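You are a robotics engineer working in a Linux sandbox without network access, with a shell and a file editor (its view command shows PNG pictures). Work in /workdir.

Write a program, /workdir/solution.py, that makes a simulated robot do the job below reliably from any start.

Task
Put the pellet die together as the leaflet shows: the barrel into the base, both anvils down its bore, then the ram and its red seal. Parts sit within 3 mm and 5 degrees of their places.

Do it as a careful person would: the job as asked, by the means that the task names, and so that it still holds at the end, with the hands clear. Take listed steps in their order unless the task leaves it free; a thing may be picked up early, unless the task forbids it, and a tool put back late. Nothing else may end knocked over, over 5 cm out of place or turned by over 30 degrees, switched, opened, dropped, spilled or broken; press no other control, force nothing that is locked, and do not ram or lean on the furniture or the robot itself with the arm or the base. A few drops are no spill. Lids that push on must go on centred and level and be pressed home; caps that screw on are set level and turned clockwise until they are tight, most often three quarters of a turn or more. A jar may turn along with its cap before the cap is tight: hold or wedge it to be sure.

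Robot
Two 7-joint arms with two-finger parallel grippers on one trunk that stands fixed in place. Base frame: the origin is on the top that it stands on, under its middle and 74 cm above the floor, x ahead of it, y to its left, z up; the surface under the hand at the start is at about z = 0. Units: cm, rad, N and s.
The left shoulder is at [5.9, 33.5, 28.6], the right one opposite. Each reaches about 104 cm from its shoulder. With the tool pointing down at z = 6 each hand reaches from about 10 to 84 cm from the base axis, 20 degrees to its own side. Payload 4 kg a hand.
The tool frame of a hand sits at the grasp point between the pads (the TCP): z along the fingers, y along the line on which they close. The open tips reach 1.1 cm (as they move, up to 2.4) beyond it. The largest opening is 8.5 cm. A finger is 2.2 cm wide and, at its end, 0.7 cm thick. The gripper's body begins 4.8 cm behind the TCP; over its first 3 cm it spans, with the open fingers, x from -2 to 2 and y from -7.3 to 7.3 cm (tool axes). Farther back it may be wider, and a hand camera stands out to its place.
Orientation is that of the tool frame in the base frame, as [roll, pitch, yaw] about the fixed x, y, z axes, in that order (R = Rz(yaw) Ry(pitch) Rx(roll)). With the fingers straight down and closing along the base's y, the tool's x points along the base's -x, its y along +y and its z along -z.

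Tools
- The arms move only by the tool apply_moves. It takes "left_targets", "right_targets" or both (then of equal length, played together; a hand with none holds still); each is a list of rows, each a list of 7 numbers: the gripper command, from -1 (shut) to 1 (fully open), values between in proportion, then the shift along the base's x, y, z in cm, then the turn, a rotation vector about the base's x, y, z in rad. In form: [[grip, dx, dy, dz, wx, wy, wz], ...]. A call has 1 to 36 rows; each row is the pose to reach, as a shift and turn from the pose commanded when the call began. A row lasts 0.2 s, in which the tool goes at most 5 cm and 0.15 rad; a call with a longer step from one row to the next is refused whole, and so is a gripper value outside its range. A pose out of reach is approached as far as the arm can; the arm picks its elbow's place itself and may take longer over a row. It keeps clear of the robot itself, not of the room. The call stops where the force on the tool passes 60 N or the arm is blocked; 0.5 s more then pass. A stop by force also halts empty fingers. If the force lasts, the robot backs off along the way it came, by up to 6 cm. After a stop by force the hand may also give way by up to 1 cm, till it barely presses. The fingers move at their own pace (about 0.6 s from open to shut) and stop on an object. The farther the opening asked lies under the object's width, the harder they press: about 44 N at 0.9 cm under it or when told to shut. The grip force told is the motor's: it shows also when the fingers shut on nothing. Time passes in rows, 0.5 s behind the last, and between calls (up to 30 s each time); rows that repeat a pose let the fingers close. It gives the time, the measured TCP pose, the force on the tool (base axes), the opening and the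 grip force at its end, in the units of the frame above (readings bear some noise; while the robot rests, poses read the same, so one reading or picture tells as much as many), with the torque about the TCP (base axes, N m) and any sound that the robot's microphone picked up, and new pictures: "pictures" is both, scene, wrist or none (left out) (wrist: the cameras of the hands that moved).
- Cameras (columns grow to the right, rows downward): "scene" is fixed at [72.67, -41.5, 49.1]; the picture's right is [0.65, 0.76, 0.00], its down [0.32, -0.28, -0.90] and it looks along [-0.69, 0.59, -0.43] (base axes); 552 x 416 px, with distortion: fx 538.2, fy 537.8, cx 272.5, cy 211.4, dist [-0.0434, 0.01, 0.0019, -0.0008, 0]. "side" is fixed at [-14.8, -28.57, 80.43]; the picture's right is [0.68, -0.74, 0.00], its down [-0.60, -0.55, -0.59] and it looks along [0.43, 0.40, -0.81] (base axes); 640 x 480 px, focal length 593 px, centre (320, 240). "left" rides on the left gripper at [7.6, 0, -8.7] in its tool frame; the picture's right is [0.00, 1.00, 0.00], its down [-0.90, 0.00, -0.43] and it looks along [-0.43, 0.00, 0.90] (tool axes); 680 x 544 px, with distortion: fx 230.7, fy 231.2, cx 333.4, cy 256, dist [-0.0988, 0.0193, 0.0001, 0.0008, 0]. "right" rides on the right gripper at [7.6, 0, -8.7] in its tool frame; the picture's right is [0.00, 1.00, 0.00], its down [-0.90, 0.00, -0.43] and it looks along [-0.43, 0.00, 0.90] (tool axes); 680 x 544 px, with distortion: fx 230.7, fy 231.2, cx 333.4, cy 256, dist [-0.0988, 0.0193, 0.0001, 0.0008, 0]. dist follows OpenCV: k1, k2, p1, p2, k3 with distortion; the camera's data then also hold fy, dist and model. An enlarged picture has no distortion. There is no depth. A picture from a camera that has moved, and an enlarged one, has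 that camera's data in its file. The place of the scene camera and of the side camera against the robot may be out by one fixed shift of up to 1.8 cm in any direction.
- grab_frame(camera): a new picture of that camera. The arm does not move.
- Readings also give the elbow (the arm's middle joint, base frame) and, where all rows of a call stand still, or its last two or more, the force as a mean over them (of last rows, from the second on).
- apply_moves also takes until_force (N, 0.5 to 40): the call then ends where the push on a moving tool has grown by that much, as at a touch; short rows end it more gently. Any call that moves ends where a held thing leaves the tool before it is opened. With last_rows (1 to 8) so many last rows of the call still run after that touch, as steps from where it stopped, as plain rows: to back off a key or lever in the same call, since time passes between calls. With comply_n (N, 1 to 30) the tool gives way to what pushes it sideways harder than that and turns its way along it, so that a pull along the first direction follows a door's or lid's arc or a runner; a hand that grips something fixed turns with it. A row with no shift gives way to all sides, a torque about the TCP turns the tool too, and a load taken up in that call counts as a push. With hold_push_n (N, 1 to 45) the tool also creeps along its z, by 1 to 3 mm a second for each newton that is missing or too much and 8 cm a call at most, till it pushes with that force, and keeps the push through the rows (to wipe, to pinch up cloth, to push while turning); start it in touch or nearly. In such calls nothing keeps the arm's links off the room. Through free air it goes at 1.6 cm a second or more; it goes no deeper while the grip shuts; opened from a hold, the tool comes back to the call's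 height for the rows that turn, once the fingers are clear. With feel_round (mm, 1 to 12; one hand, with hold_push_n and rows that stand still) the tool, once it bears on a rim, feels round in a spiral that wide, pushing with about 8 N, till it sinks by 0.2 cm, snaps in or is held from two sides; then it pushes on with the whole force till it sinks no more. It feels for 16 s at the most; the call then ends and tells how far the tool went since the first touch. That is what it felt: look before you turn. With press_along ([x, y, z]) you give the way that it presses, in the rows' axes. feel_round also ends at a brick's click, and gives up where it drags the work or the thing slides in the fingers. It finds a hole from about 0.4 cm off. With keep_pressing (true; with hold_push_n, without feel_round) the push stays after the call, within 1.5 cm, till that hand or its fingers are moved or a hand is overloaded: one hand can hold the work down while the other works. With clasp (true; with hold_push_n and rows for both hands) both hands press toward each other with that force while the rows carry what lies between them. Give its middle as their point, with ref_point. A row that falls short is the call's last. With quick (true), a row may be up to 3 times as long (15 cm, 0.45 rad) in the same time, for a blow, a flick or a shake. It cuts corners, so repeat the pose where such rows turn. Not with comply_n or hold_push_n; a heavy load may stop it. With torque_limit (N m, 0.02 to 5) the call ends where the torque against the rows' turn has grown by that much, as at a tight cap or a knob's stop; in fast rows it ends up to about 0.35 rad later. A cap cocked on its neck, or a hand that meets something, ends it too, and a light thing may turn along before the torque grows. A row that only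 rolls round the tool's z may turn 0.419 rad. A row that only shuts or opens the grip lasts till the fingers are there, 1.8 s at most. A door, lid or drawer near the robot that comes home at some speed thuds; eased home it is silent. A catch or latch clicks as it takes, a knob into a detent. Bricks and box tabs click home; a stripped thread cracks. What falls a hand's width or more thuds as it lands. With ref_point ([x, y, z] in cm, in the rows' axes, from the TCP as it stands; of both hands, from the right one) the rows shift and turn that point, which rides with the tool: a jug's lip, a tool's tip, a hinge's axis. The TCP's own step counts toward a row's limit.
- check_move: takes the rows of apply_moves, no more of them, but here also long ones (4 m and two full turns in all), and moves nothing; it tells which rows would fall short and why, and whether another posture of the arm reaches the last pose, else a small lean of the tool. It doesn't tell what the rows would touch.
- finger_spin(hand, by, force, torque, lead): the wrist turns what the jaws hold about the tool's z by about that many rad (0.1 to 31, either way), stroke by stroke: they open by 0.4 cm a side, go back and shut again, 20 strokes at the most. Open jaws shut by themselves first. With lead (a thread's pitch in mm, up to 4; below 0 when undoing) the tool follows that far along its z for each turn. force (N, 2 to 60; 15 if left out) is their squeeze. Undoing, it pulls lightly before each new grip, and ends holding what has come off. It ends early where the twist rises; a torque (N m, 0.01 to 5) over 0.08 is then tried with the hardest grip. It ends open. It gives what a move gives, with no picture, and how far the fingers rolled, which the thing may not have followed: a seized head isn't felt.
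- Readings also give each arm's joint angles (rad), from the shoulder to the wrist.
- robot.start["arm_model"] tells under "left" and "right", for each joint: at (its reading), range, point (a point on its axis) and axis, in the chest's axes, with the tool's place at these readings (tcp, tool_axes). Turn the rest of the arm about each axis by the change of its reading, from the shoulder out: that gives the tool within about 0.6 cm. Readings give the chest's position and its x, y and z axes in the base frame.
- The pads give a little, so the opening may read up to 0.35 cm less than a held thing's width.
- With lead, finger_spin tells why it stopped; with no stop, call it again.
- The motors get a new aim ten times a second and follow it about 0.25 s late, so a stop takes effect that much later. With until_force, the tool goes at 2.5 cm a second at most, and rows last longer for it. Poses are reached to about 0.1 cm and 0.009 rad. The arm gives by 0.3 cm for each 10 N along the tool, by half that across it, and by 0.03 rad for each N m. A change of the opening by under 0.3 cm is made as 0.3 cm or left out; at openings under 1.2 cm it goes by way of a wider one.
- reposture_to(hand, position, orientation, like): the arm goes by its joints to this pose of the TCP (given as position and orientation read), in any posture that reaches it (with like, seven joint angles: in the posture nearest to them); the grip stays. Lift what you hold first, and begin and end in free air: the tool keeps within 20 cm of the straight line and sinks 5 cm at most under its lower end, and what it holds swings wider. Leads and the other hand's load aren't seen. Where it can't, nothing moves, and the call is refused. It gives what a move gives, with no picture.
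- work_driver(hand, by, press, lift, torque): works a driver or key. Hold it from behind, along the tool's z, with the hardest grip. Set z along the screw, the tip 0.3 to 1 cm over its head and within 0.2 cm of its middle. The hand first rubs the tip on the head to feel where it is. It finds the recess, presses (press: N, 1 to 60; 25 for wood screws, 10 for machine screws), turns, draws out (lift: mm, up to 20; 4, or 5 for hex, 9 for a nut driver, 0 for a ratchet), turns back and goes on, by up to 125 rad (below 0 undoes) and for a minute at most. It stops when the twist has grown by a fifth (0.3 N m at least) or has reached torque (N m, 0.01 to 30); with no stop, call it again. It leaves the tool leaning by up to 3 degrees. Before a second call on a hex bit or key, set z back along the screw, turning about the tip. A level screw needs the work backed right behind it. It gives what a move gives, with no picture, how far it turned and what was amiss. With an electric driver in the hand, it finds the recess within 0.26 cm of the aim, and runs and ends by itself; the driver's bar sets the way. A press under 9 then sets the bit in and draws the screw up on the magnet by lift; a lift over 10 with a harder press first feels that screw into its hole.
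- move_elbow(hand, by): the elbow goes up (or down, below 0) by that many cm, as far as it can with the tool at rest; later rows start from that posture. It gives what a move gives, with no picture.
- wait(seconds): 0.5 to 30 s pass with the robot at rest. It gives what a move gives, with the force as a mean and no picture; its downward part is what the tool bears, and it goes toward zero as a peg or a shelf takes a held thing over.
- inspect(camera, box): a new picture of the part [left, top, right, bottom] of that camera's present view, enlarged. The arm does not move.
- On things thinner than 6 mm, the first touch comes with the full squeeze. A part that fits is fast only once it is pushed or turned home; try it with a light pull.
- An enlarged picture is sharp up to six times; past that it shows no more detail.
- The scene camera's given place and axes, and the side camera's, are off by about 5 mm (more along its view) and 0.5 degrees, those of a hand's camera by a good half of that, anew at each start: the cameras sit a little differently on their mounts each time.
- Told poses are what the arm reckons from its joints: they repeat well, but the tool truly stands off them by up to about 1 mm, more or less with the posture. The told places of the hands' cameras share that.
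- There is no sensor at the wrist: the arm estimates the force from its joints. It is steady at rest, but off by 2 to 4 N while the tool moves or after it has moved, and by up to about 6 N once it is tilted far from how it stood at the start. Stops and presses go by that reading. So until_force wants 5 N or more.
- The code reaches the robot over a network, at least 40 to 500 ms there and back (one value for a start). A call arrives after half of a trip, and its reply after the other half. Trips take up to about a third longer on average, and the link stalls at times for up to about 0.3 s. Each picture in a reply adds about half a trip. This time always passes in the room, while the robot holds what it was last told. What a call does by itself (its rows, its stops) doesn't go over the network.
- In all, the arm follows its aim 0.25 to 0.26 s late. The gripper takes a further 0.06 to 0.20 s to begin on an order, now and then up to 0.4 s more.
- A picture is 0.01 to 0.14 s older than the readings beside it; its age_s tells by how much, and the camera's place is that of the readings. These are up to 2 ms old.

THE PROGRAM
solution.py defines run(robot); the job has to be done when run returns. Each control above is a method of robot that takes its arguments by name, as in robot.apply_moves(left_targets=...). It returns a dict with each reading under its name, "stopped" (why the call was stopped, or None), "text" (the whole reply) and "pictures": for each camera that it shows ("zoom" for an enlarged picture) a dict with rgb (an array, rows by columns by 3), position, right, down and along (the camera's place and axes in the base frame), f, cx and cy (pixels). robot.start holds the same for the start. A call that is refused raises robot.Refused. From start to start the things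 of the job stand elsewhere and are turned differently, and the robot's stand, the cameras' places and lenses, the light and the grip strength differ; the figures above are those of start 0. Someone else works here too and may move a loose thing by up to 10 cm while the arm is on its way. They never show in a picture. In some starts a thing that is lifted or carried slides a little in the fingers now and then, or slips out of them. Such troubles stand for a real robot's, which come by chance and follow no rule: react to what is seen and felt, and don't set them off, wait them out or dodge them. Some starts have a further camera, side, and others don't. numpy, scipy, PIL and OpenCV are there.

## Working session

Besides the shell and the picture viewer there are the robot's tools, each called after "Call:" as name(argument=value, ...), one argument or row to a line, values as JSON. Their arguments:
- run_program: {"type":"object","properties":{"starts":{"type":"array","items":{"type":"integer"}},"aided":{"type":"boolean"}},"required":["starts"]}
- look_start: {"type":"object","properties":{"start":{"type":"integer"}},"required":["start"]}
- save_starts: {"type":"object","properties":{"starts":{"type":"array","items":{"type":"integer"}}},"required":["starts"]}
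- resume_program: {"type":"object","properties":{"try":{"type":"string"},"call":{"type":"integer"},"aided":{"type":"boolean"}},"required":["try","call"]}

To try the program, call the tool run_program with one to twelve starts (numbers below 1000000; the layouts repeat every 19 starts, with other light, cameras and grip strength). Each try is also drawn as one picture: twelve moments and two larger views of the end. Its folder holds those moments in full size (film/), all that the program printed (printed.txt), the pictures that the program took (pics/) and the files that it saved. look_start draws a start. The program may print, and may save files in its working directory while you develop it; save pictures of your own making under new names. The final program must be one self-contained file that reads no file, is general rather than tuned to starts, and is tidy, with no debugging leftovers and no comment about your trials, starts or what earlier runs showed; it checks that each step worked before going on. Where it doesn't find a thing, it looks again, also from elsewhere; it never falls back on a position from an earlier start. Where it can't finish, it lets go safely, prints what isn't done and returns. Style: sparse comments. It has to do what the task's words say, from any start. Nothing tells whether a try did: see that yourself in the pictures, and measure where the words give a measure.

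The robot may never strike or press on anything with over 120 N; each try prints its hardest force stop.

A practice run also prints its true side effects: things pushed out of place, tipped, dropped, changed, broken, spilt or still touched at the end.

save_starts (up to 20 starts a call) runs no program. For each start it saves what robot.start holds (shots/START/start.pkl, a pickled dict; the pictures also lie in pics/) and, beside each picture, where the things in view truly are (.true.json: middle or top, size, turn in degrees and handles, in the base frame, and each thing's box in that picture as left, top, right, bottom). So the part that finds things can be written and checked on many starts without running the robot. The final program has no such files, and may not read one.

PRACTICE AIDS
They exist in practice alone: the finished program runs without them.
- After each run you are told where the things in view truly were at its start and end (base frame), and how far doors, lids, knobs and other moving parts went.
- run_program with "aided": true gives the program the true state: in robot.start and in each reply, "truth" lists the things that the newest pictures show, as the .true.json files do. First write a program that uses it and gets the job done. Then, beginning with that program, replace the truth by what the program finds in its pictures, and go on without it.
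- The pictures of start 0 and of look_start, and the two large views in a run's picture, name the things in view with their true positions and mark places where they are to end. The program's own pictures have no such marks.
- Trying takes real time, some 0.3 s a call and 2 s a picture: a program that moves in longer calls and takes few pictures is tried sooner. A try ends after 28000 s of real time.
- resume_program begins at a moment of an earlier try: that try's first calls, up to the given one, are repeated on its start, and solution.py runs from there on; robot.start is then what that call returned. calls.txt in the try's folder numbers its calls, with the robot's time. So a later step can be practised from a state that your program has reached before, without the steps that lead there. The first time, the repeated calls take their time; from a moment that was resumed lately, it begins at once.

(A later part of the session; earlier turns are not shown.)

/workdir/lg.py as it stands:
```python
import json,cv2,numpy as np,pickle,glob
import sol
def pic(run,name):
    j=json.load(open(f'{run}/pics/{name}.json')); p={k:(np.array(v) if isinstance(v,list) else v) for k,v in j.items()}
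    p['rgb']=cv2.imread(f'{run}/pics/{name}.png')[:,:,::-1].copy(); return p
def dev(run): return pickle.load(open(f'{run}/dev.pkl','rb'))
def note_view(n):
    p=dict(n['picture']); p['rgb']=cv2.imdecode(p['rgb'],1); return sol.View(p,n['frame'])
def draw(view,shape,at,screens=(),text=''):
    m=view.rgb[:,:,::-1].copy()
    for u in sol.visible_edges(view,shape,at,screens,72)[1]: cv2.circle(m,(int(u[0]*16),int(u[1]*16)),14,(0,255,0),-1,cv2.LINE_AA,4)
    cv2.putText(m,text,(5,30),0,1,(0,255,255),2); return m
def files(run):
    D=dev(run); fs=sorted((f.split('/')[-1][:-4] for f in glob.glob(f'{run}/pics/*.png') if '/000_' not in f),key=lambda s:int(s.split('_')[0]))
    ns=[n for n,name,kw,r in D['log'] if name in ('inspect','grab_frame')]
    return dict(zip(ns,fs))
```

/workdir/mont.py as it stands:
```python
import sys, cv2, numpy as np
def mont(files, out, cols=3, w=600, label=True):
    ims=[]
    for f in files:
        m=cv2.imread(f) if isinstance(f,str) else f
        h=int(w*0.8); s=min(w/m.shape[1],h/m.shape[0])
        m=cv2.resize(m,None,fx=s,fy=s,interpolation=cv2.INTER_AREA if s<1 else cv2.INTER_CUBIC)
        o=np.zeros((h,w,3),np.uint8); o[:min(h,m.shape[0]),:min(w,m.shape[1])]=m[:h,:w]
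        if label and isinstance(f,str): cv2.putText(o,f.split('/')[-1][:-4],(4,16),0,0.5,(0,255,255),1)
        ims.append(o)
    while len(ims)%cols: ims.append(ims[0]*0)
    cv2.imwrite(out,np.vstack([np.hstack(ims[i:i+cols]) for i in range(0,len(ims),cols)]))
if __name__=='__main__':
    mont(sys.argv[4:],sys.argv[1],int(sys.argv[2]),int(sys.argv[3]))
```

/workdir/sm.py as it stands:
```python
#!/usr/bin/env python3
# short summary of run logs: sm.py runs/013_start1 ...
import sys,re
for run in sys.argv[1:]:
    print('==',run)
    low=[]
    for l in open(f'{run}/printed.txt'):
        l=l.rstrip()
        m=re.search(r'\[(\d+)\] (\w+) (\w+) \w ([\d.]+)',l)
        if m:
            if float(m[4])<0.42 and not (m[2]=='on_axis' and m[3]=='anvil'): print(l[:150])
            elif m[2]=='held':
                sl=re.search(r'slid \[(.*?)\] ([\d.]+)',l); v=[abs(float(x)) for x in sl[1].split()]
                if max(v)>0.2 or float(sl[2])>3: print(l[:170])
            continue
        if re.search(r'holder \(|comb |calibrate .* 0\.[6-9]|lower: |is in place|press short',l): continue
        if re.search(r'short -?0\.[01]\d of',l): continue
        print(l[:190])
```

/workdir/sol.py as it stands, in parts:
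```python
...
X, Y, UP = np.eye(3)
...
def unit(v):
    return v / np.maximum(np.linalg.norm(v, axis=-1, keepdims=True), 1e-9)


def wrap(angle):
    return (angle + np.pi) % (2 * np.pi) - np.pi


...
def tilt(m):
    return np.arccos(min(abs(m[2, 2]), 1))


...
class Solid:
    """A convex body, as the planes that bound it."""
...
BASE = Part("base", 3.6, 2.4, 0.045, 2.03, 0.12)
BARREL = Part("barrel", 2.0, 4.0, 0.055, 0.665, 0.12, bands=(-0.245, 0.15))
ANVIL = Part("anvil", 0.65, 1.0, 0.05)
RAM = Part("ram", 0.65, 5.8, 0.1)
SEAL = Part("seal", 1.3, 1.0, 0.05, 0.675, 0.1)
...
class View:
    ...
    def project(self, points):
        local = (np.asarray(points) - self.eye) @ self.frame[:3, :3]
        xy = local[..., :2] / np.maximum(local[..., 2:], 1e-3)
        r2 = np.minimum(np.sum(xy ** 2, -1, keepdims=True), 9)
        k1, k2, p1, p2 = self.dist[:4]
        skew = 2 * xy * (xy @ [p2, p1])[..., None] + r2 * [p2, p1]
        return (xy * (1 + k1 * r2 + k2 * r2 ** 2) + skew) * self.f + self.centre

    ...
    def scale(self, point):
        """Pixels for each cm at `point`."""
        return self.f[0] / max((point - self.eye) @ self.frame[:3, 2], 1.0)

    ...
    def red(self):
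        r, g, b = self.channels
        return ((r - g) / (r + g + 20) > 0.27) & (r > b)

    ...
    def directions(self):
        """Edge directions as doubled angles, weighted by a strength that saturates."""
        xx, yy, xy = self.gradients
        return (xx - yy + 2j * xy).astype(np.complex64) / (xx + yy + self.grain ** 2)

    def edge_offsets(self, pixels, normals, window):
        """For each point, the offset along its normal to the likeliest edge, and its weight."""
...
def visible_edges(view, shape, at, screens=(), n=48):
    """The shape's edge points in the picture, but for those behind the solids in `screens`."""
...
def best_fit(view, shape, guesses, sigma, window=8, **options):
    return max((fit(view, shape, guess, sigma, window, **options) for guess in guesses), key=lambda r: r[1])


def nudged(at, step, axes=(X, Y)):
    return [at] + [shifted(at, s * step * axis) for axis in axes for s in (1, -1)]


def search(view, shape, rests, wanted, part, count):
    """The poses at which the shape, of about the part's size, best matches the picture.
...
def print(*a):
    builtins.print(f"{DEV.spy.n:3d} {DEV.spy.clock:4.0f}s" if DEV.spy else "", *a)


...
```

```bash
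cd /workdir
python3 sm.py runs/014_start5 | cut -c1-170 | head -70
```

```text
== runs/014_start5
  0    0s    holder None 0.00 leaflet None 0.0
 22   29s    [5] examine anvil r 0.36 [23.43  4.99  0.5 ] tilt 0.0 36px/cm  ERR [ 4.53 15.99 -0.8 ] t0
 43   82s   pick barrel with right cost 0.5 tilt 0.05 lean 0.15 twist -0.4 at [27.2 -8.   2.3]
 48   99s    [6] examine barrel r 0.36 [26.79 -7.97  2.98] tilt 5.2 76px/cm  ERR [0.09 0.23 0.18] t0
 68  131s   pick anvil with right cost 2.3 tilt 0.15 lean 0.15 twist 0.7 at [ 18.9 -11.    1.3]
 82  160s   STOPPED stopped in row 16 (right hand): the held thing left the tool; the commanded pose is now the measured one
 82  160s   SOUND ['heard: thud']
 82  160s Trying the anvil again: the right arm stopped short: stopped in row 16 (right hand): the held thing left the tool; the commanded pose is now the measured one.
 83  162s Trying the anvil again: it slipped from the fingers.
 90  169s   pick anvil with right cost 1.5 tilt 0.00 lean 0.00 twist -1.3 at [18.9 13.1  0.5]
114  210s   pick anvil with right cost 1.4 tilt 0.00 lean 0.00 twist -1.4 at [23.4  5.   0.5]
118  218s    [26] examine anvil r 0.29 [23.36  5.06  0.5 ] tilt 0.0 78px/cm  ERR [  6.46 -17.94  -1.6 ] t180
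118  218s Trying the anvil again: it isn't where it was.
126  230s   pick anvil with right cost 1.6 tilt 0.00 lean 0.00 twist -0.4 at [23.4  5.   0.5]
130  241s    [28] examine anvil r 0.28 [23.44  5.09  0.5 ] tilt 0.0 78px/cm  ERR [  6.54 -17.91  -1.6 ] t180
130  241s Trying the anvil again: it isn't where it was.
136  250s    [29] examine anvil r 0.28 [15.68 -5.73  0.5 ] tilt 0.0 41px/cm  ERR [ 7.58 11.37  0.  ] t0
137  250s    [30] examine anvil r 0.28 [15.68 -5.73  0.5 ] tilt 0.0 41px/cm  ERR [ 7.58 11.37  0.  ] t0
139  250s    [31] examine anvil r 0.18 [16.74  0.65  0.5 ] tilt 0.0 43px/cm  ERR [ 8.64 17.75  0.  ] t0
140  250s    [32] examine anvil r 0.16 [27.26 -1.15  0.5 ] tilt 0.0 43px/cm  ERR [19.16 15.95 -0.  ] t0
141  250s    [33] examine anvil r 0.32 [17.    0.7   1.47] tilt 87.4 45px/cm  ERR [ 8.9  17.8   0.97] t0
142  250s    [34] examine anvil r 0.34 [27.05 -1.    1.46] tilt 87.8 44px/cm  ERR [18.95 16.1   0.96] t0
146  272s   pick anvil with left cost 9.6 tilt 0.91 lean 0.70 twist -1.4 at [27.1 -1.   1.5]
151  289s    [35] examine anvil l 0.23 [27.38 -0.83  1.48] tilt 85.8 75px/cm  ERR [19.28 16.27  0.98] t0
151  289s Trying the anvil again: it isn't where it was.
157  298s    [36] examine anvil l 0.26 [15.8 -5.8  0.5] tilt 0.0 44px/cm  ERR [ 7.7 11.3 -0. ] t0
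158  298s    [37] examine anvil l 0.26 [15.47 -7.73  0.5 ] tilt 0.0 43px/cm  ERR [ 7.37  9.37 -0.  ] t0
160  298s    [38] examine anvil l 0.26 [15.26 -8.96  0.5 ] tilt 0.0 44px/cm  ERR [ 7.16  8.14 -0.  ] t0
161  298s    [39] examine anvil l 0.26 [15.8 -5.8  0.5] tilt 0.0 44px/cm  ERR [ 7.7 11.3 -0. ] t0
162  298s    [40] examine anvil l 0.33 [19.21  0.1   1.45] tilt 89.6 45px/cm  ERR [11.11 17.2   0.95] t0
165  319s   no route
165  319s   no route
165  319s Trying the anvil again: no grip reaches it.
172  330s    [41] examine anvil l 0.26 [15.75 -5.8   0.5 ] tilt 0.0 46px/cm  ERR [ 7.65 11.3  -0.  ] t0
173  330s    [42] examine anvil l 0.26 [15.22 -8.96  0.5 ] tilt 0.0 46px/cm  ERR [ 7.12  8.14 -0.  ] t0
175  330s    [43] examine anvil l 0.27 [15.21 -8.96  0.5 ] tilt 0.0 46px/cm  ERR [ 7.11  8.14 -0.  ] t0
176  330s    [44] examine anvil l 0.25 [15.75 -5.8   0.5 ] tilt 0.0 45px/cm  ERR [ 7.65 11.3  -0.  ] t0
180  351s   no route
180  351s   no route
180  351s   no route
180  351s Trying the anvil again: no grip reaches it.
187  362s    [46] examine anvil l 0.27 [15.24 -8.98  0.5 ] tilt 0.0 45px/cm  ERR [ 7.14  8.12 -0.  ] t0
188  362s    [47] examine anvil l 0.26 [15.78 -5.82  0.5 ] tilt 0.0 44px/cm  ERR [ 7.68 11.28 -0.  ] t0
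190  362s    [48] examine anvil l 0.27 [15.23 -9.11  0.5 ] tilt 0.0 45px/cm  ERR [7.13 7.99 0.  ] t0
191  362s    [49] examine anvil l 0.26 [15.77 -5.82  0.5 ] tilt 0.0 44px/cm  ERR [ 7.67 11.28  0.  ] t0
195  383s   no route
195  383s   no route
195  383s Trying the anvil again: no grip reaches it.
202  394s    [51] examine anvil r 0.27 [15.67 -5.76  0.5 ] tilt 0.0 43px/cm  ERR [ 7.57 11.34  0.  ] t0
203  394s    [52] examine anvil r 0.28 [15.15 -8.91  0.5 ] tilt 0.0 41px/cm  ERR [ 7.05  8.19 -0.  ] t0
205  394s    [53] examine anvil r 0.27 [15.69 -5.76  0.5 ] tilt 0.0 42px/cm  ERR [ 7.59 11.34  0.  ] t0
206  394s    [54] examine anvil r 0.27 [15.16 -8.91  0.5 ] tilt 0.0 41px/cm  ERR [7.06 8.19 0.  ] t0
207  394s   no route
207  394s   no route
207  394s Trying the anvil again: no grip reaches it.
212  407s    [56] examine anvil r 0.28 [15.16 -8.89  0.5 ] tilt 0.0 41px/cm  ERR [7.06 8.21 0.  ] t0
213  407s    [57] examine anvil r 0.26 [15.59 -6.31  0.5 ] tilt 0.0 42px/cm  ERR [ 7.49 10.79 -0.  ] t0
215  407s    [58] examine anvil r 0.27 [15.68 -5.73  0.5 ] tilt 0.0 42px/cm  ERR [ 7.58 11.37  0.  ] t0
216  407s    [59] examine anvil r 0.27 [15.69 -5.73  0.5 ] tilt 0.0 42px/cm  ERR [ 7.59 11.37  0.  ] t0
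217  407s   no route
217  407s   no route
217  407s Trying the anvil again: no grip reaches it.
222  421s    [61] examine anvil r 0.24 [15.27 -7.64  0.5 ] tilt 0.0 42px/cm  ERR [7.17 9.46 0.  ] t0
223  421s    [62] examine anvil r 0.27 [15.64 -5.71  0.5 ] tilt 0.0 43px/cm  ERR [ 7.54 11.39  0.  ] t0
225  421s    [63] examine anvil r 0.28 [15.64 -5.72  0.5 ] tilt 0.0 43px/cm  ERR [ 7.54 11.38  0.  ] t0
226  421s    [64] examine anvil r 0.24 [15.59 -5.73  0.5 ] tilt 0.0 43px/cm  ERR [ 7.49 11.37  0.  ] t0
227  421s   no route
227  421s   no route
227  421s Trying the anvil again: no grip reaches it.
```

```bash
cd /workdir && python3 sm.py runs/014_start6 | grep -v "examine anvil" | cut -c1-150 | head -30; sed -n '/pick seal/,/isn.t home/p' runs/014_start7/printed.txt | cut -c1-170 | head -24; head -40 runs/014_start17/printed.txt | cut -c1-130
```

```text
== runs/014_start6
  0    0s    holder None 0.21 leaflet (48.4,16.3,-98) 3.4
  0    0s    holder None 0.00 leaflet (48.4,16.3,-98) 3.4
  0    0s    holder None 0.00 leaflet (45.4,13.5,-94) 5.0
 43   86s   pick barrel with left cost 0.7 tilt 0.15 lean 0.15 twist 0.1 at [13.8 -6.1  2.8]
 68  134s   pick anvil with left cost 1.8 tilt 0.00 lean 0.00 twist -0.1 at [21.1 -9.9  1.3]
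 74  145s Trying the anvil again: it isn't where it was.
 81  153s   pick anvil with left cost 1.8 tilt 0.00 lean 0.00 twist -0.3 at [ 21.3 -10.    1.3]
 85  162s Trying the anvil again: it isn't where it was.
 96  169s Trying the anvil again: no grip reaches it.
110  182s   pick anvil with left cost 7.9 tilt 0.75 lean 0.85 twist 0.9 at [ 22.8 -17.    1.5]
115  205s Trying the anvil again: it isn't where it was.
127  215s Trying the anvil again: no grip reaches it.
133  227s   pick anvil with left cost 2.4 tilt 0.15 lean 0.15 twist -2.3 at [  5.5 -20.9   0.5]
139  244s Trying the anvil again: it isn't where it was.
146  257s   no route
147  257s   pick anvil with left cost 2.5 tilt 0.15 lean 0.15 twist 2.1 at [ 14.9 -21.9   0.5]
173  302s   pick anvil with left cost 1.8 tilt 0.00 lean 0.00 twist 0.1 at [ 11.3 -11.7   1.3]
198  337s   pick ram with left cost 0.1 tilt 0.00 lean 0.00 twist 0.0 at [ 18.8 -15.5   3.7]
229  383s   pick seal with left cost 1.3 tilt 0.00 lean 0.00 twist -0.3 at [ 21.3 -10.    1.3]
266  456s real 654 s, cpu 96 s
155  208s   pick seal with right cost 2.9 tilt 0.30 lean 0.30 twist 0.4 at [ 17.1 -16.2   0.5]
159  217s    holder (15.0,-5.5,-90) 0.76 leaflet (37.4,21.5,-76) 6.0
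160  217s    [45] examine seal r 0.75 [ 17.14 -16.14   0.5 ] tilt 0.0 78px/cm  ERR [ 0.04  0.06 -0.  ] t0
162  220s    [46] examine seal r 0.76 [ 17.16 -16.16   0.51] tilt 0.0 98px/cm  ERR [0.06 0.04 0.01] t0
164  224s   STOPPED stopped in row 2 (right hand): the held thing left the tool; the commanded pose is now the measured one
166  225s    [47] held seal r 0.56 [ 17.14 -16.19   3.48] tilt 0.7 105px/cm slid [-0.03  0.   -0.06] 0.1  ERR [ 0.04  0.01 -0.02] t0
170  232s    [48] examine base r 0.71 [13.75 19.96  1.24] tilt 0.0 51px/cm  ERR [ 0.11 -0.01  0.04] t0
171  232s    [49] held seal r 0.60 [13.77 19.84 11.4 ] tilt 0.6 105px/cm slid [-0.05 -0.01 -0.04] 0.2  ERR [-0.03  0.04 -0.1 ] t0
173  236s   lower: None [1.2 0.1 0.9]
174  236s    [50] held seal r 0.64 [13.69 20.01  9.78] tilt 0.0 105px/cm slid [-0.03 -0.   -0.02] 0.1  ERR [-0.11  0.01 -0.12] t0
174  236s   short 0.04 of entry 0.16
177  239s    [51] examine base r 0.69 [13.76 19.92  1.21] tilt 0.0 52px/cm  ERR [ 0.12 -0.04  0.01] t0
178  239s    [52] on_axis seal r 0.32 [13.75 19.97  9.54] tilt 0.4 73px/cm  ERR [-0.05 -0.03 -0.16] t8
178  239s Trying the seal again: it isn't home.
  0    0s    holder (15.6,-4.2,-90) 0.71 leaflet None 0.0
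  0    0s    holder (15.6,-4.2,-90) 0.00 leaflet None 0.0
  0    0s    holder (15.6,-4.2,-90) 0.00 leaflet None 0.0
  0    0s    holder (15.6,-4.2,-90) 0.26 leaflet (41.0,7.9,-85) 3.9
  3    3s   calibrate left 0.90 [-0.11  0.2  -0.19]
  5    6s    holder (14.9,-6.0,-91) 0.55 leaflet (41.0,7.9,-85) 3.9
  8    9s   calibrate right 0.90 [ 0.02 -0.04 -0.65]
 10   12s    holder (15.0,-5.5,-90) 0.63 leaflet (41.0,7.9,-85) 3.9
 16   23s    holder (15.0,-5.6,-90) 0.53 leaflet (38.9,7.4,-85) 5.9
 17   23s    [1] examine ram r 0.73 [ 17.48 -11.51   3.7 ] tilt 0.0 40px/cm  ERR [-0.02  0.09  0.  ] t0
 17   23s     comb base [17.9 24.1  1.2] 0.66 fallen False
 18   23s    [2] examine base r 0.65 [17.9  24.14  1.19] tilt 0.0 33px/cm  ERR [-0.02  0.13 -0.01] t0
 18   23s     comb barrel [12.3  5.3  2.4] 0.56 fallen False
 19   23s    [3] examine barrel r 0.74 [12.34  5.34  2.42] tilt 13.8 39px/cm  ERR [-0.06  0.04  0.02] t14
 20   23s     comb anvil [ 20.4 -13.4   1.3] 0.56 fallen False
 21   23s    [4] examine anvil r 0.44 [ 20.58 -13.57   0.5 ] tilt 0.0 36px/cm  ERR [ 0.08 -0.17 -0.8 ] t0
 21   23s     comb anvil [18.1  1.3  1.3] 0.49 fallen False
 22   23s    [5] examine anvil r 0.40 [18.21  1.53  1.3 ] tilt 0.0 37px/cm  ERR [-2.29 14.93  0.  ] t0
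 29   41s    holder (15.0,-5.6,-90) 0.57 leaflet (38.9,7.4,-85) 5.9
 34   50s    holder (15.0,-5.5,-90) 0.61 leaflet (38.9,7.4,-85) 5.9
 39   65s    holder (15.0,-5.5,-89) 0.59 leaflet (38.9,7.4,-85) 5.9
 42   65s   pick barrel with right cost 0.4 tilt 0.24 lean 0.00 twist 2.0 at [12.3  5.3  2.4]
 46   78s    holder (14.9,-5.5,-89) 0.61 leaflet (38.9,7.4,-85) 5.9
 47   78s    [6] examine barrel r 0.82 [12.35  5.31  2.42] tilt 13.8 74px/cm  ERR [-0.05  0.01  0.02] t14
 49   80s    [7] examine barrel r 0.75 [12.37  5.29  2.41] tilt 13.8 75px/cm  ERR [-0.03 -0.01  0.01] t14
 53   85s    [8] held barrel r 0.77 [12.31  5.29  5.43] tilt 13.9 81px/cm slid [ 0.05  0.   -0.06] 0.1  ERR [ 0.01 -0.01  0.03] t1
 58   91s    [9] examine base r 0.61 [17.91 24.1   1.19] tilt 0.0 58px/cm  ERR [-0.01  0.09 -0.01] t0
 59   91s    [10] held barrel r 0.75 [17.92 24.15  5.93] tilt 0.3 81px/cm slid [ 0. -0. -0.] 0.1  ERR [0.02 0.05 0.03] t0
 61   96s   lower: stopped in row 14 (right hand): the force on the tool changed by as much as was asked; the commanded pose now l
 62   96s    [11] held barrel r 0.75 [17.95 24.08  3.6 ] tilt 0.1 81px/cm slid [ 0. -0. -0.] 0.1  ERR [ 0.05 -0.02 -0.  ] t0
 62   96s   short 0.01 of entry 0.80
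 65  100s    [12] examine base r 0.64 [17.91 24.09  1.19] tilt 0.0 58px/cm  ERR [-0.01  0.08 -0.01] t0
 66  100s    [13] on_axis barrel r 0.77 [17.91 24.09  3.62] tilt 0.2 71px/cm  ERR [ 0.01 -0.01  0.02] t0
 66  100s The barrel is in place.
 66  100s Trying the anvil again: no grip reaches it.
 71  110s    holder (15.1,-5.3,-90) 0.59 leaflet (38.9,7.4,-85) 5.9
 72  110s     comb anvil [ 20.5 -13.4   0.5] 0.85 fallen False
 73  110s    [14] examine anvil r 0.59 [ 20.55 -13.38   1.3 ] tilt 0.0 46px/cm  ERR [0.05 0.02 0.  ] t0
 74  110s   pick anvil with right cost 3.2 tilt 0.30 lean 0.30 twist 2.0 at [ 20.5 -13.4   1.3]
 78  119s    holder (15.0,-5.6,-90) 0.62 leaflet (38.9,7.4,-85) 5.9
```

```bash
cd /workdir && python3 mont.py v/a.jpg 4 1600 runs/014_start7/dbg/{050,052}.jpg runs/014_start12/dbg/{041,043,044,046}.jpg runs/014_start5/dbg/{005,006,026,034}.jpg runs/014_start17/dbg/{004,005}.jpg
```

```text
(no output)
```

View /workdir/v/a.jpg

```text
read_image /workdir/v/a.jpg failed: ret.returncode=1, ret.stderr=b'convert: the picture is 6400x3840 pixels; each side may be at most 4096\n'
```

```bash
cd /workdir && python3 mont.py v/a.jpg 4 420 runs/014_start7/dbg/{050,052}.jpg runs/014_start12/dbg/{041,043,044,046}.jpg runs/014_start5/dbg/{005,006,026,034}.jpg runs/014_start17/dbg/{004,005}.jpg
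```

```text
(no output)
```

View /workdir/v/a.jpg

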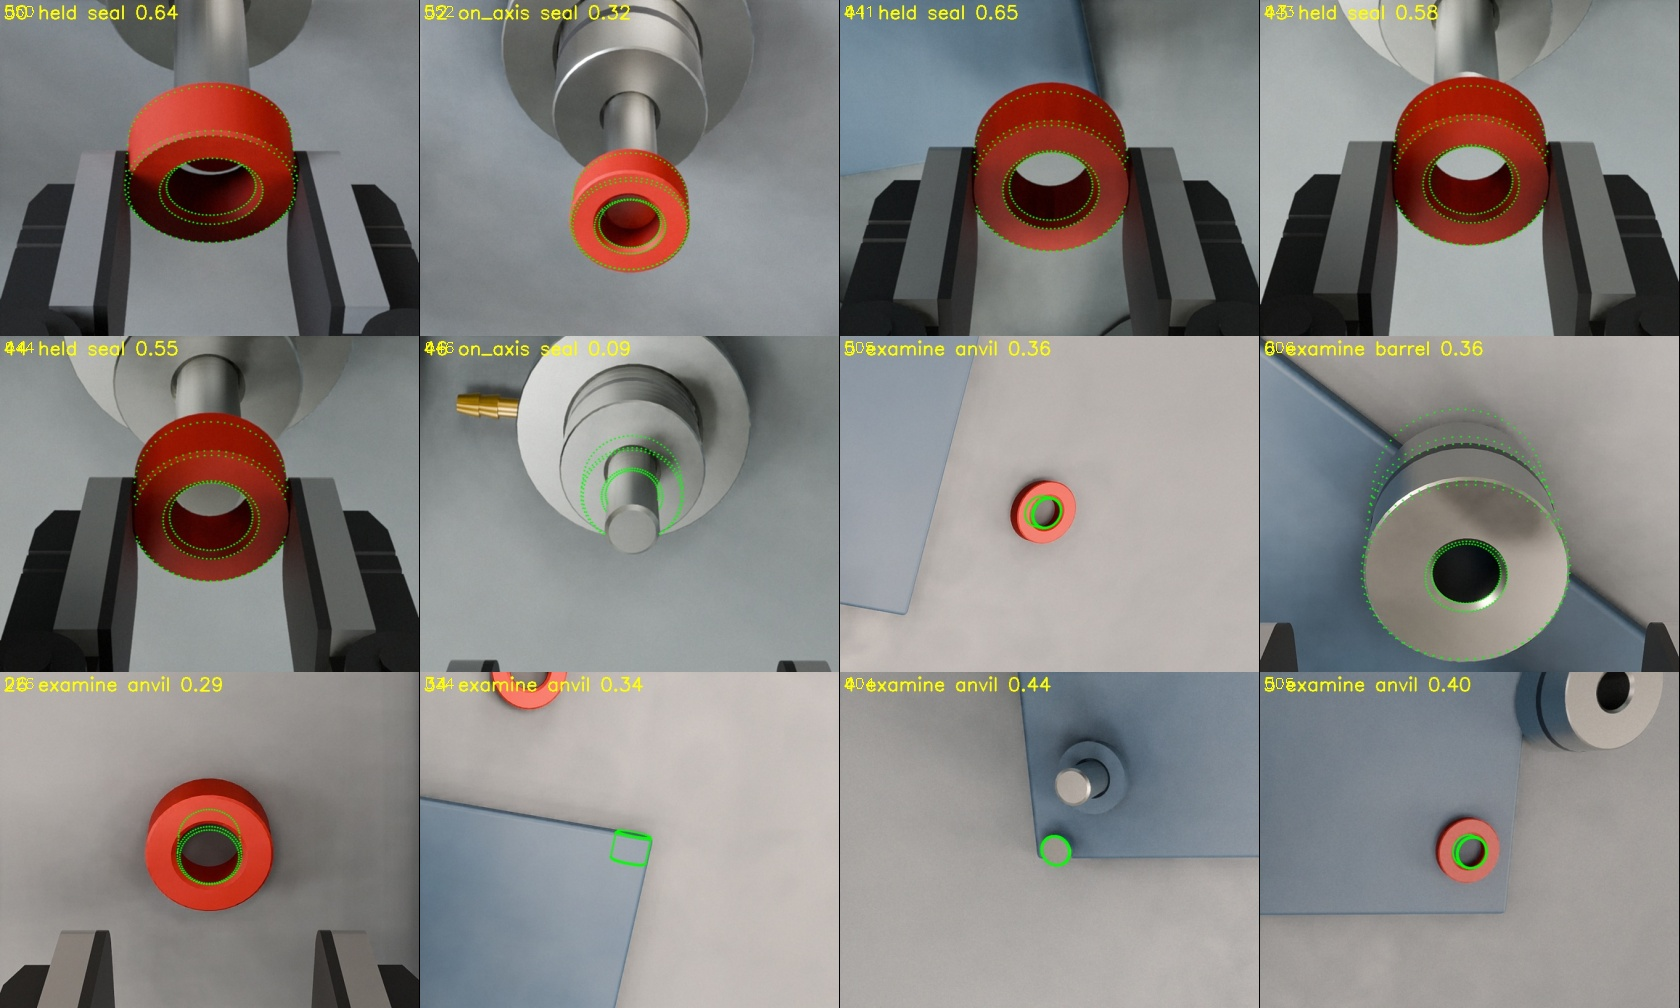

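```bash
cd /workdir && cat > t.py <<'EOF'
import lg,numpy as np
np.set_printoptions(precision=2,suppress=True,linewidth=200)
D=lg.dev('runs/014_start7')
for n,name,kw,r in D['log']:
    if 238<=n<=254 and name in('apply_moves','check_move'):
        k=[k for k in kw if 'targets' in k][0]; s=k.split('_')[0]
        if name=='check_move': print(n,'check',s,r['text'][:150].replace('\n',' '))
        else: print(n,s,len(kw[k]),np.array(kw[k][-1]),'->',np.array(r[s+'_position']),np.array(r[s+'_orientation']),'q',np.array(r[s+'_joint angles']),'elb',np.array(r[s+'_elbow']))
import glob
for run in sorted(glob.glob('runs/01[34]*')):
    D=lg.dev(run); out={}
    last={}
    for n,name,kw,r in D['log']:
        if name=='apply_moves':
            k=[k for k in kw if 'targets' in k][0]; s=k.split('_')[0]; w=round((kw[k][-1][0]+1)*4.25,2)
            if last.get(s)!=w and w>0: out.setdefault(s,[]).append(f"{w}:{r[s+'_opening']-w:+.2f}"+(f"({r[s+'_gripper_force']:.1f}N)" if w==2.44 else ''))
            last[s]=w
    print(run[-9:],{s:' '.join(v[:1]+v[-6:]) for s,v in out.items()})
EOF
python3 t.py
```

```text
241 check left every row is in reach
242 left 3 [-0.29  0.    0.    2.21 -0.   -0.    0.  ] -> [-18.87  23.38  25.76] [ 3.14  0.   -0.52] q [-2.03 -0.28  1.24  2.09  0.29  1.16 -2.62] elb [ 9.99 22.69 69.2 ]
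243 left 13 [ -0.29   0.03 -22.16   0.    -0.06  -0.25   0.52] -> [-18.83   1.28  25.72] [-3.14 -0.25  0.  ] q [-1.46 -0.57  2.1   1.58  0.59  1.52 -2.81] elb [ 2.   11.02 64.21]
244 left 4 [-0.29  1.24 -0.   -4.84  0.    0.    0.  ] -> [-17.6    1.32  20.87] [-3.14 -0.25  0.  ] q [-1.44 -0.58  2.21  1.7   0.6   1.36 -2.81] elb [ 1.59 10.77 64.1 ]
249 left 2 [-0.29 -1.49  0.01  5.81 -0.    0.    0.  ] -> [-19.1    1.31  26.75] [ 3.14 -0.25  0.  ] q [-1.42 -0.53  2.18  1.55  0.55  1.52 -2.76] elb [ 1.4 12.6 65.1]
250 left 31 [-0.29 52.55 50.37 10.85 -0.07  0.24  0.59] -> [-16.73  -0.67  26.92] [-3.13 -0.25  0.01] q [-1.33 -0.44  2.49  1.55  0.42  1.45 -2.55] elb [ 0.19 16.21 66.82]
251 left 2 [-0.29 -1.46 -0.06  5.82  0.    0.    0.  ] -> [-18.17  -0.63  32.74] [-3.14 -0.25  0.01] q [-1.3  -0.43  2.47  1.38  0.4   1.63 -2.52] elb [-0.21 17.02 67.03]
252 left 30 [-0.29 51.43 52.37  4.83 -0.08  0.24  0.58] -> [-17.97  -0.89  32.75] [-3.14 -0.25  0.01] q [-1.3  -0.43  2.47  1.37  0.41  1.63 -2.52] elb [-0.1  16.89 66.99]
253 left 2 [-0.29 -1.46 -0.05  5.82  0.    0.    0.  ] -> [-19.39  -0.87  38.58] [-3.14 -0.25  0.01] q [-1.25 -0.44  2.46  1.17  0.41  1.83 -2.5 ] elb [-1.09 16.8  66.81]
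254 left 31 [-0.29 52.67 52.58 -1.   -0.08  0.24  0.58] -> [-19.38  -0.86  38.6 ] [-3.14 -0.25  0.01] q [-1.25 -0.44  2.46  1.16  0.42  1.83 -2.5 ] elb [-1.09 16.8  66.81]
13_start1 {'left': '8.5:+0.00 3.0:+0.04 3.0:-0.04 4.2:-0.03 2.44:+0.10(1.9N) 4.2:+0.01 1.7:-0.02', 'right': '8.5:+0.00 8.5:+0.00 3.0:+0.00 5.6:+0.02 5.6:+0.06 3.0:+0.04 3.0:+0.04'}
13_start2 {'left': '8.5:+0.01 8.5:+0.01 3.0:+0.00 3.0:+0.04', 'right': '8.5:+0.01 3.0:+0.00 3.0:-0.04 4.2:-0.04 2.44:+0.09(1.4N) 4.2:+0.00 1.7:-0.03'}
13_start3 {'left': '8.5:+0.02 3.0:+0.00 3.0:+0.04 4.2:+0.04 2.44:+0.08(0.4N) 4.2:+0.04 1.7:+0.03', 'right': '8.5:+0.02 8.5:+0.02 3.0:-0.05 5.6:+0.04 5.6:-0.04 3.0:-0.05 3.0:+0.04'}
13_start4 {'left': '8.5:+0.01 3.0:-0.04 3.0:-0.04 4.2:-0.06 2.44:+0.07(1.8N) 4.2:+0.02 1.7:+0.01', 'right': '8.5:+0.01 8.5:+0.01 3.0:+0.00'}
4_start12 {'left': '8.5:+0.02 8.5:+0.02 3.0:+0.04', 'right': '8.5:+0.02 3.0:+0.04 4.2:+0.04 2.44:-0.04(5.1N) 4.2:+0.04 2.44:+0.04(1.3N) 4.2:+0.00'}
4_start17 {'left': '8.5:+0.03 8.5:+0.03 3.0:-0.01', 'right': '8.5:+0.03 8.5:+0.03 3.0:-0.01 5.6:-0.01 5.6:+0.04 3.0:+0.04 3.0:-0.04'}
14_start5 {'left': '8.5:+0.01 8.5:+0.01 3.0:+0.08', 'right': '8.5:+0.01 3.0:-0.01 5.6:+0.01 5.6:+0.01 3.0:-0.01 3.0:-0.01 3.0:+0.04'}
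14_start6 {'left': '8.5:+0.03 3.0:+0.04 3.0:-0.05 4.2:-0.04 2.44:+0.08(1.0N) 4.2:+0.00 1.7:+0.02', 'right': '8.5:+0.03 8.5:+0.03 3.0:-0.05'}
14_start7 {'left': '8.5:+0.00 8.5:+0.00 3.0:+0.00', 'right': '8.5:+0.00 3.0:+0.00 3.0:+0.00 3.0:+0.00 4.2:+0.01 2.44:+0.13(1.0N) 4.2:+0.05'}
```

```bash
cd /workdir && cat > t.py <<'EOF'
import lg,sol,numpy as np,glob,cv2
from sol import *
class Oval:
    def __init__(s,part,axis,a,b): s.part=part; 
    def edges(s,eye,n=48):
        p,t=s.part.edges(eye,n); return p@s.M, unit(t@s.M)
for run in sorted(glob.glob('runs/01[34]*')):
    D=lg.dev(run); op={n:r for n,_,_,r in D['log']}
    ns=[n for n in D['notes'] if n['tag']=='held' and n['part']=='seal']
    if not ns: continue
    n=ns[0]; v=lg.note_view(n); exp=n['aim']@n['held']; ax=n['aim'][:3,:3]
    scr=[Solid(c) for c in n['screens']][:6]
    y=np.linalg.inv(exp)[:3,:3]@ax[:,1]; x=np.cross(y,UP)
    res=[]
    for a in (0,.04,.08,.12,.16,.2):
        for b in (0,.5,1):
            o=Oval(SEAL,y,a,b); o.M=np.eye(3)-a/2.6*np.outer(y,y)+a*b/2.6*np.outer(x,x)
            at,sc=best_fit(v,o,nudged(exp,.1,ax.T[::2]),[0.1,0.03,0.1,0.004,0.03,0.004],0.12*v.scale(exp[:3,3]),screens=scr,prior=exp,axes=ax)
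            res.append((round(sc,2),a,b,np.round((np.linalg.inv(exp)@at)[:3,3],2).tolist()))
    r=op[n['call']-1]; 
    print(run[-9:],[round(r[s+'_opening'],2) for s in('left','right')],res[0],sorted(res)[::-1][:3])
EOF
python3 t.py
```

```text
 13_start1 [2.54, 3.04] (0.5, 0, 0, [0.0, 0.0, -0.05]) [(0.75, 0.08, 1, [0.01, 0.0, -0.05]), (0.74, 0.08, 0.5, [0.03, 0.0, -0.03]), (0.72, 0.12, 0, [0.11, 0.0, 0.06])]
 13_start2 [3.04, 2.53] (0.62, 0, 0, [0.01, -0.0, -0.02]) [(0.74, 0.04, 0.5, [0.03, -0.0, 0.02]), (0.73, 0.04, 1, [0.02, -0.0, -0.01]), (0.72, 0.04, 0, [0.04, -0.0, 0.05])]
 13_start3 [2.52, 3.04] (0.4, 0, 0, [0.04, 0.01, -0.02]) [(0.54, 0.04, 0.5, [0.05, -0.0, -0.06]), (0.54, 0.04, 0, [0.04, -0.0, -0.03]), (0.5, 0.08, 0, [0.05, -0.0, 0.02])]
 13_start4 [2.51, 3.0] (0.55, 0, 0, [-0.02, 0.0, -0.01]) [(0.75, 0.04, 1, [-0.02, -0.0, -0.02]), (0.74, 0.08, 0, [0.06, -0.0, 0.1]), (0.72, 0.04, 0.5, [-0.02, -0.0, -0.01])]
 4_start12 [3.04, 2.4] (0.3, 0, 0, [-0.02, 0.0, 0.01]) [(0.76, 0.2, 0, [-0.02, 0.0, 0.02]), (0.75, 0.2, 0.5, [-0.05, 0.0, -0.01]), (0.74, 0.16, 0.5, [-0.1, 0.0, -0.07])]
 14_start6 [2.52, 2.95] (0.74, 0, 0, [-0.06, -0.0, 0.01]) [(0.8, 0.04, 0, [-0.01, -0.0, 0.08]), (0.78, 0.04, 0.5, [-0.02, -0.0, 0.06]), (0.76, 0.04, 1, [-0.03, -0.0, 0.04])]
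 14_start7 [3.0, 2.57] (0.56, 0, 0, [-0.03, 0.0, -0.06]) [(0.67, 0.04, 1, [0.02, -0.0, -0.03]), (0.66, 0.08, 1, [0.11, 0.0, 0.04]), (0.66, 0.04, 0.5, [0.02, -0.0, -0.02])]
```

```bash
cd /workdir && cat > ds.py <<'EOF'
import lg,sol,numpy as np,glob,cv2,re
from sol import *
P={p.name:p for p in (BASE,BARREL,ANVIL,RAM,SEAL)}
def notes(pat,tags=('examine',),parts=('anvil',)):
    for run in sorted(glob.glob(pat)):
        try: D=lg.dev(run)
        except Exception: continue
        errs={}
        for l in open(run+'/printed.txt'):
            m=re.search(r'\[(\d+)\] \w+ \w+ \w [\d.]+.*ERR \[(.*?)\] t(\d+)',l)
            if m: errs[int(m[1])]=(np.array([float(x) for x in m[2].split()]),int(m[3]))
        for n in D['notes']:
            if n['tag'] in tags and n['part'] in parts:
                n['run']=run; n['err'],n['ttilt']=errs.get(n['k'],(None,None)); yield n
EOF
cat > t.py <<'EOF'
from ds import *
def feats(view,shape,at,screens):
    points, pixels, normals = visible_edges(view, shape, at, screens)
    if len(points)<40: return 0,0,0
    offset, strength = view.edge_offsets(pixels, normals, 2)
    u, v = np.rint(pixels + np.clip(offset, -2, 2)[:, None] * normals).astype(int).T
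    aligned = (view.directions[v, u] * (normals @ [1, -1j]) ** 2).real
    s=np.maximum(aligned, 0) ** 2 * (strength > 0) * np.exp(-(offset / 1.5) ** 2)
    rel=pixels-view.project(at[:3,3]); out=normals*np.sign(np.sum(normals*rel,1))[:,None]
    ang=np.arctan2(out[:,1],out[:,0])
    secs=[]
    for a in np.arange(12)*np.pi/6:
        m=np.abs(wrap(ang-a))<np.pi/4
        if m.sum()>=5: secs.append(s[m].mean())
    return s.mean(),min(secs),view.red[v,u].mean()
T,F=[],[]
for n in notes('runs/01[234]*'):
    if n['err'] is None or n['score']<0.2: continue
    f=feats(lg.note_view(n),ANVIL,n['at'],[Solid(c) for c in n['screens']])
    (T if np.linalg.norm(n['err'][:2])<0.45 else F).append((*np.round(f,2),tilt(n['at'])>1,n['run'][5:],n['k']))
print(len(T),len(F))
print('true',[(float(a),float(b)) for a,b,*_ in sorted(T,key=lambda t:t[1])][:14])
print('true by score',[(float(a),float(b)) for a,b,*_ in sorted(T)][:8])
for f in sorted(F,key=lambda t:-t[1])[:10]: print([str(x) for x in f])
for f in sorted(F)[::-1][:8]: print([str(x) for x in f])
EOF
python3 t.py
```

```text
 69 114
 true [(0.29, 0.12), (0.44, 0.18), (0.54, 0.26), (0.5, 0.31), (0.5, 0.32), (0.49, 0.35), (0.46, 0.36), (0.63, 0.36), (0.57, 0.37), (0.6, 0.38), (0.54, 0.38), (0.53, 0.38), (0.5, 0.39), (0.5, 0.39)]
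 true by score [(0.29, 0.12), (0.44, 0.18), (0.46, 0.36), (0.49, 0.35), (0.5, 0.31), (0.5, 0.32), (0.5, 0.39), (0.5, 0.39)]
 ['0.48', '0.42', '0.36', 'False', '014_start5', '27']
 ['0.49', '0.39', '0.93', 'False', '013_start2', '5']
 ['0.52', '0.38', '0.74', 'False', '014_start6', '4']
 ['0.42', '0.35', '0.77', 'False', '014_start6', '15']
 ['0.4', '0.3', '0.49', 'False', '014_start17', '5']
 ['0.28', '0.24', '0.0', 'False', '014_start5', '30']
 ['0.29', '0.24', '0.0', 'False', '014_start5', '66']
 ['0.28', '0.23', '0.0', 'False', '014_start5', '29']
 ['0.28', '0.23', '0.0', 'False', '014_start5', '52']
 ['0.28', '0.23', '0.0', 'False', '014_start5', '56']
 ['0.52', '0.38', '0.74', 'False', '014_start6', '4']
 ['0.49', '0.39', '0.93', 'False', '013_start2', '5']
 ['0.49', '0.01', '0.0', 'True', '014_start5', '45']
 ['0.49', '0.0', '0.0', 'True', '014_start5', '55']
 ['0.48', '0.42', '0.36', 'False', '014_start5', '27']
 ['0.48', '0.01', '0.0', 'True', '014_start5', '65']
 ['0.48', '0.01', '0.0', 'True', '014_start5', '50']
 ['0.48', '0.0', '0.0', 'True', '014_start5', '60']
```

```bash
cd /workdir && cat >> t.py <<'EOF'
for name in ('barrel','ram','seal'):
    T,F=[],[]
    for n in notes('runs/01[234]*',parts=(name,)):
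        if n['err'] is None or n['score']<0.2: continue
        f=feats(lg.note_view(n),P[name],n['at'],[Solid(c) for c in n['screens']])
        (T if np.linalg.norm(n['err'])<0.3 else F).append((*np.round(f,2),n['run'][5:],n['k']))
    print(name,len(T),'true',[(float(a),float(b),float(c)) for a,b,c,*_ in sorted(T,key=lambda t:t[1])][:6])
    print('  false',[[str(x) for x in f] for f in sorted(F)[::-1][:8]])
EOF
python3 t.py | tail -6
```

```text
 barrel 25 true [(0.62, 0.47, 0.0), (0.63, 0.53, 0.0), (0.75, 0.58, 0.0), (0.7, 0.59, 0.0), (0.73, 0.59, 0.0), (0.73, 0.6, 0.0)]
   false [['0.75', '0.71', '0.0', '014_start5', '3'], ['0.73', '0.67', '0.0', '013_start2', '3'], ['0.69', '0.65', '0.0', '013_start1', '3'], ['0.66', '0.6', '0.0', '013_start3', '3'], ['0.38', '0.22', '0.0', '013_start2', '6'], ['0.36', '0.22', '0.0', '014_start5', '6'], ['0.29', '0.07', '0.0', '012_start0', '3'], ['0.27', '0.13', '0.0', '013_start1', '7']]
 ram 32 true [(0.67, 0.02, 0.0), (0.66, 0.18, 0.0), (0.76, 0.4, 0.0), (0.73, 0.41, 0.0), (0.75, 0.43, 0.0), (0.75, 0.46, 0.0)]
   false []
 seal 27 true [(0.59, 0.5, 0.91), (0.71, 0.55, 0.99), (0.62, 0.57, 0.99), (0.74, 0.59, 0.77), (0.69, 0.6, 0.97), (0.8, 0.6, 0.77)]
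   false [['0.54', '0.39', '0.8', '013_start2', '43'], ['0.28', '0.09', '0.89', '014_start7', '56'], ['0.26', '0.0', '0.77', '014_start7', '53'], ['0.22', '0.1', '0.86', '014_start7', '58'], ['0.22', '0.03', '0.92', '014_start7', '55'], ['0.21', '0.03', '0.93', '014_start7', '54'], ['0.21', '0.01', '0.86', '014_start7', '57']]
```

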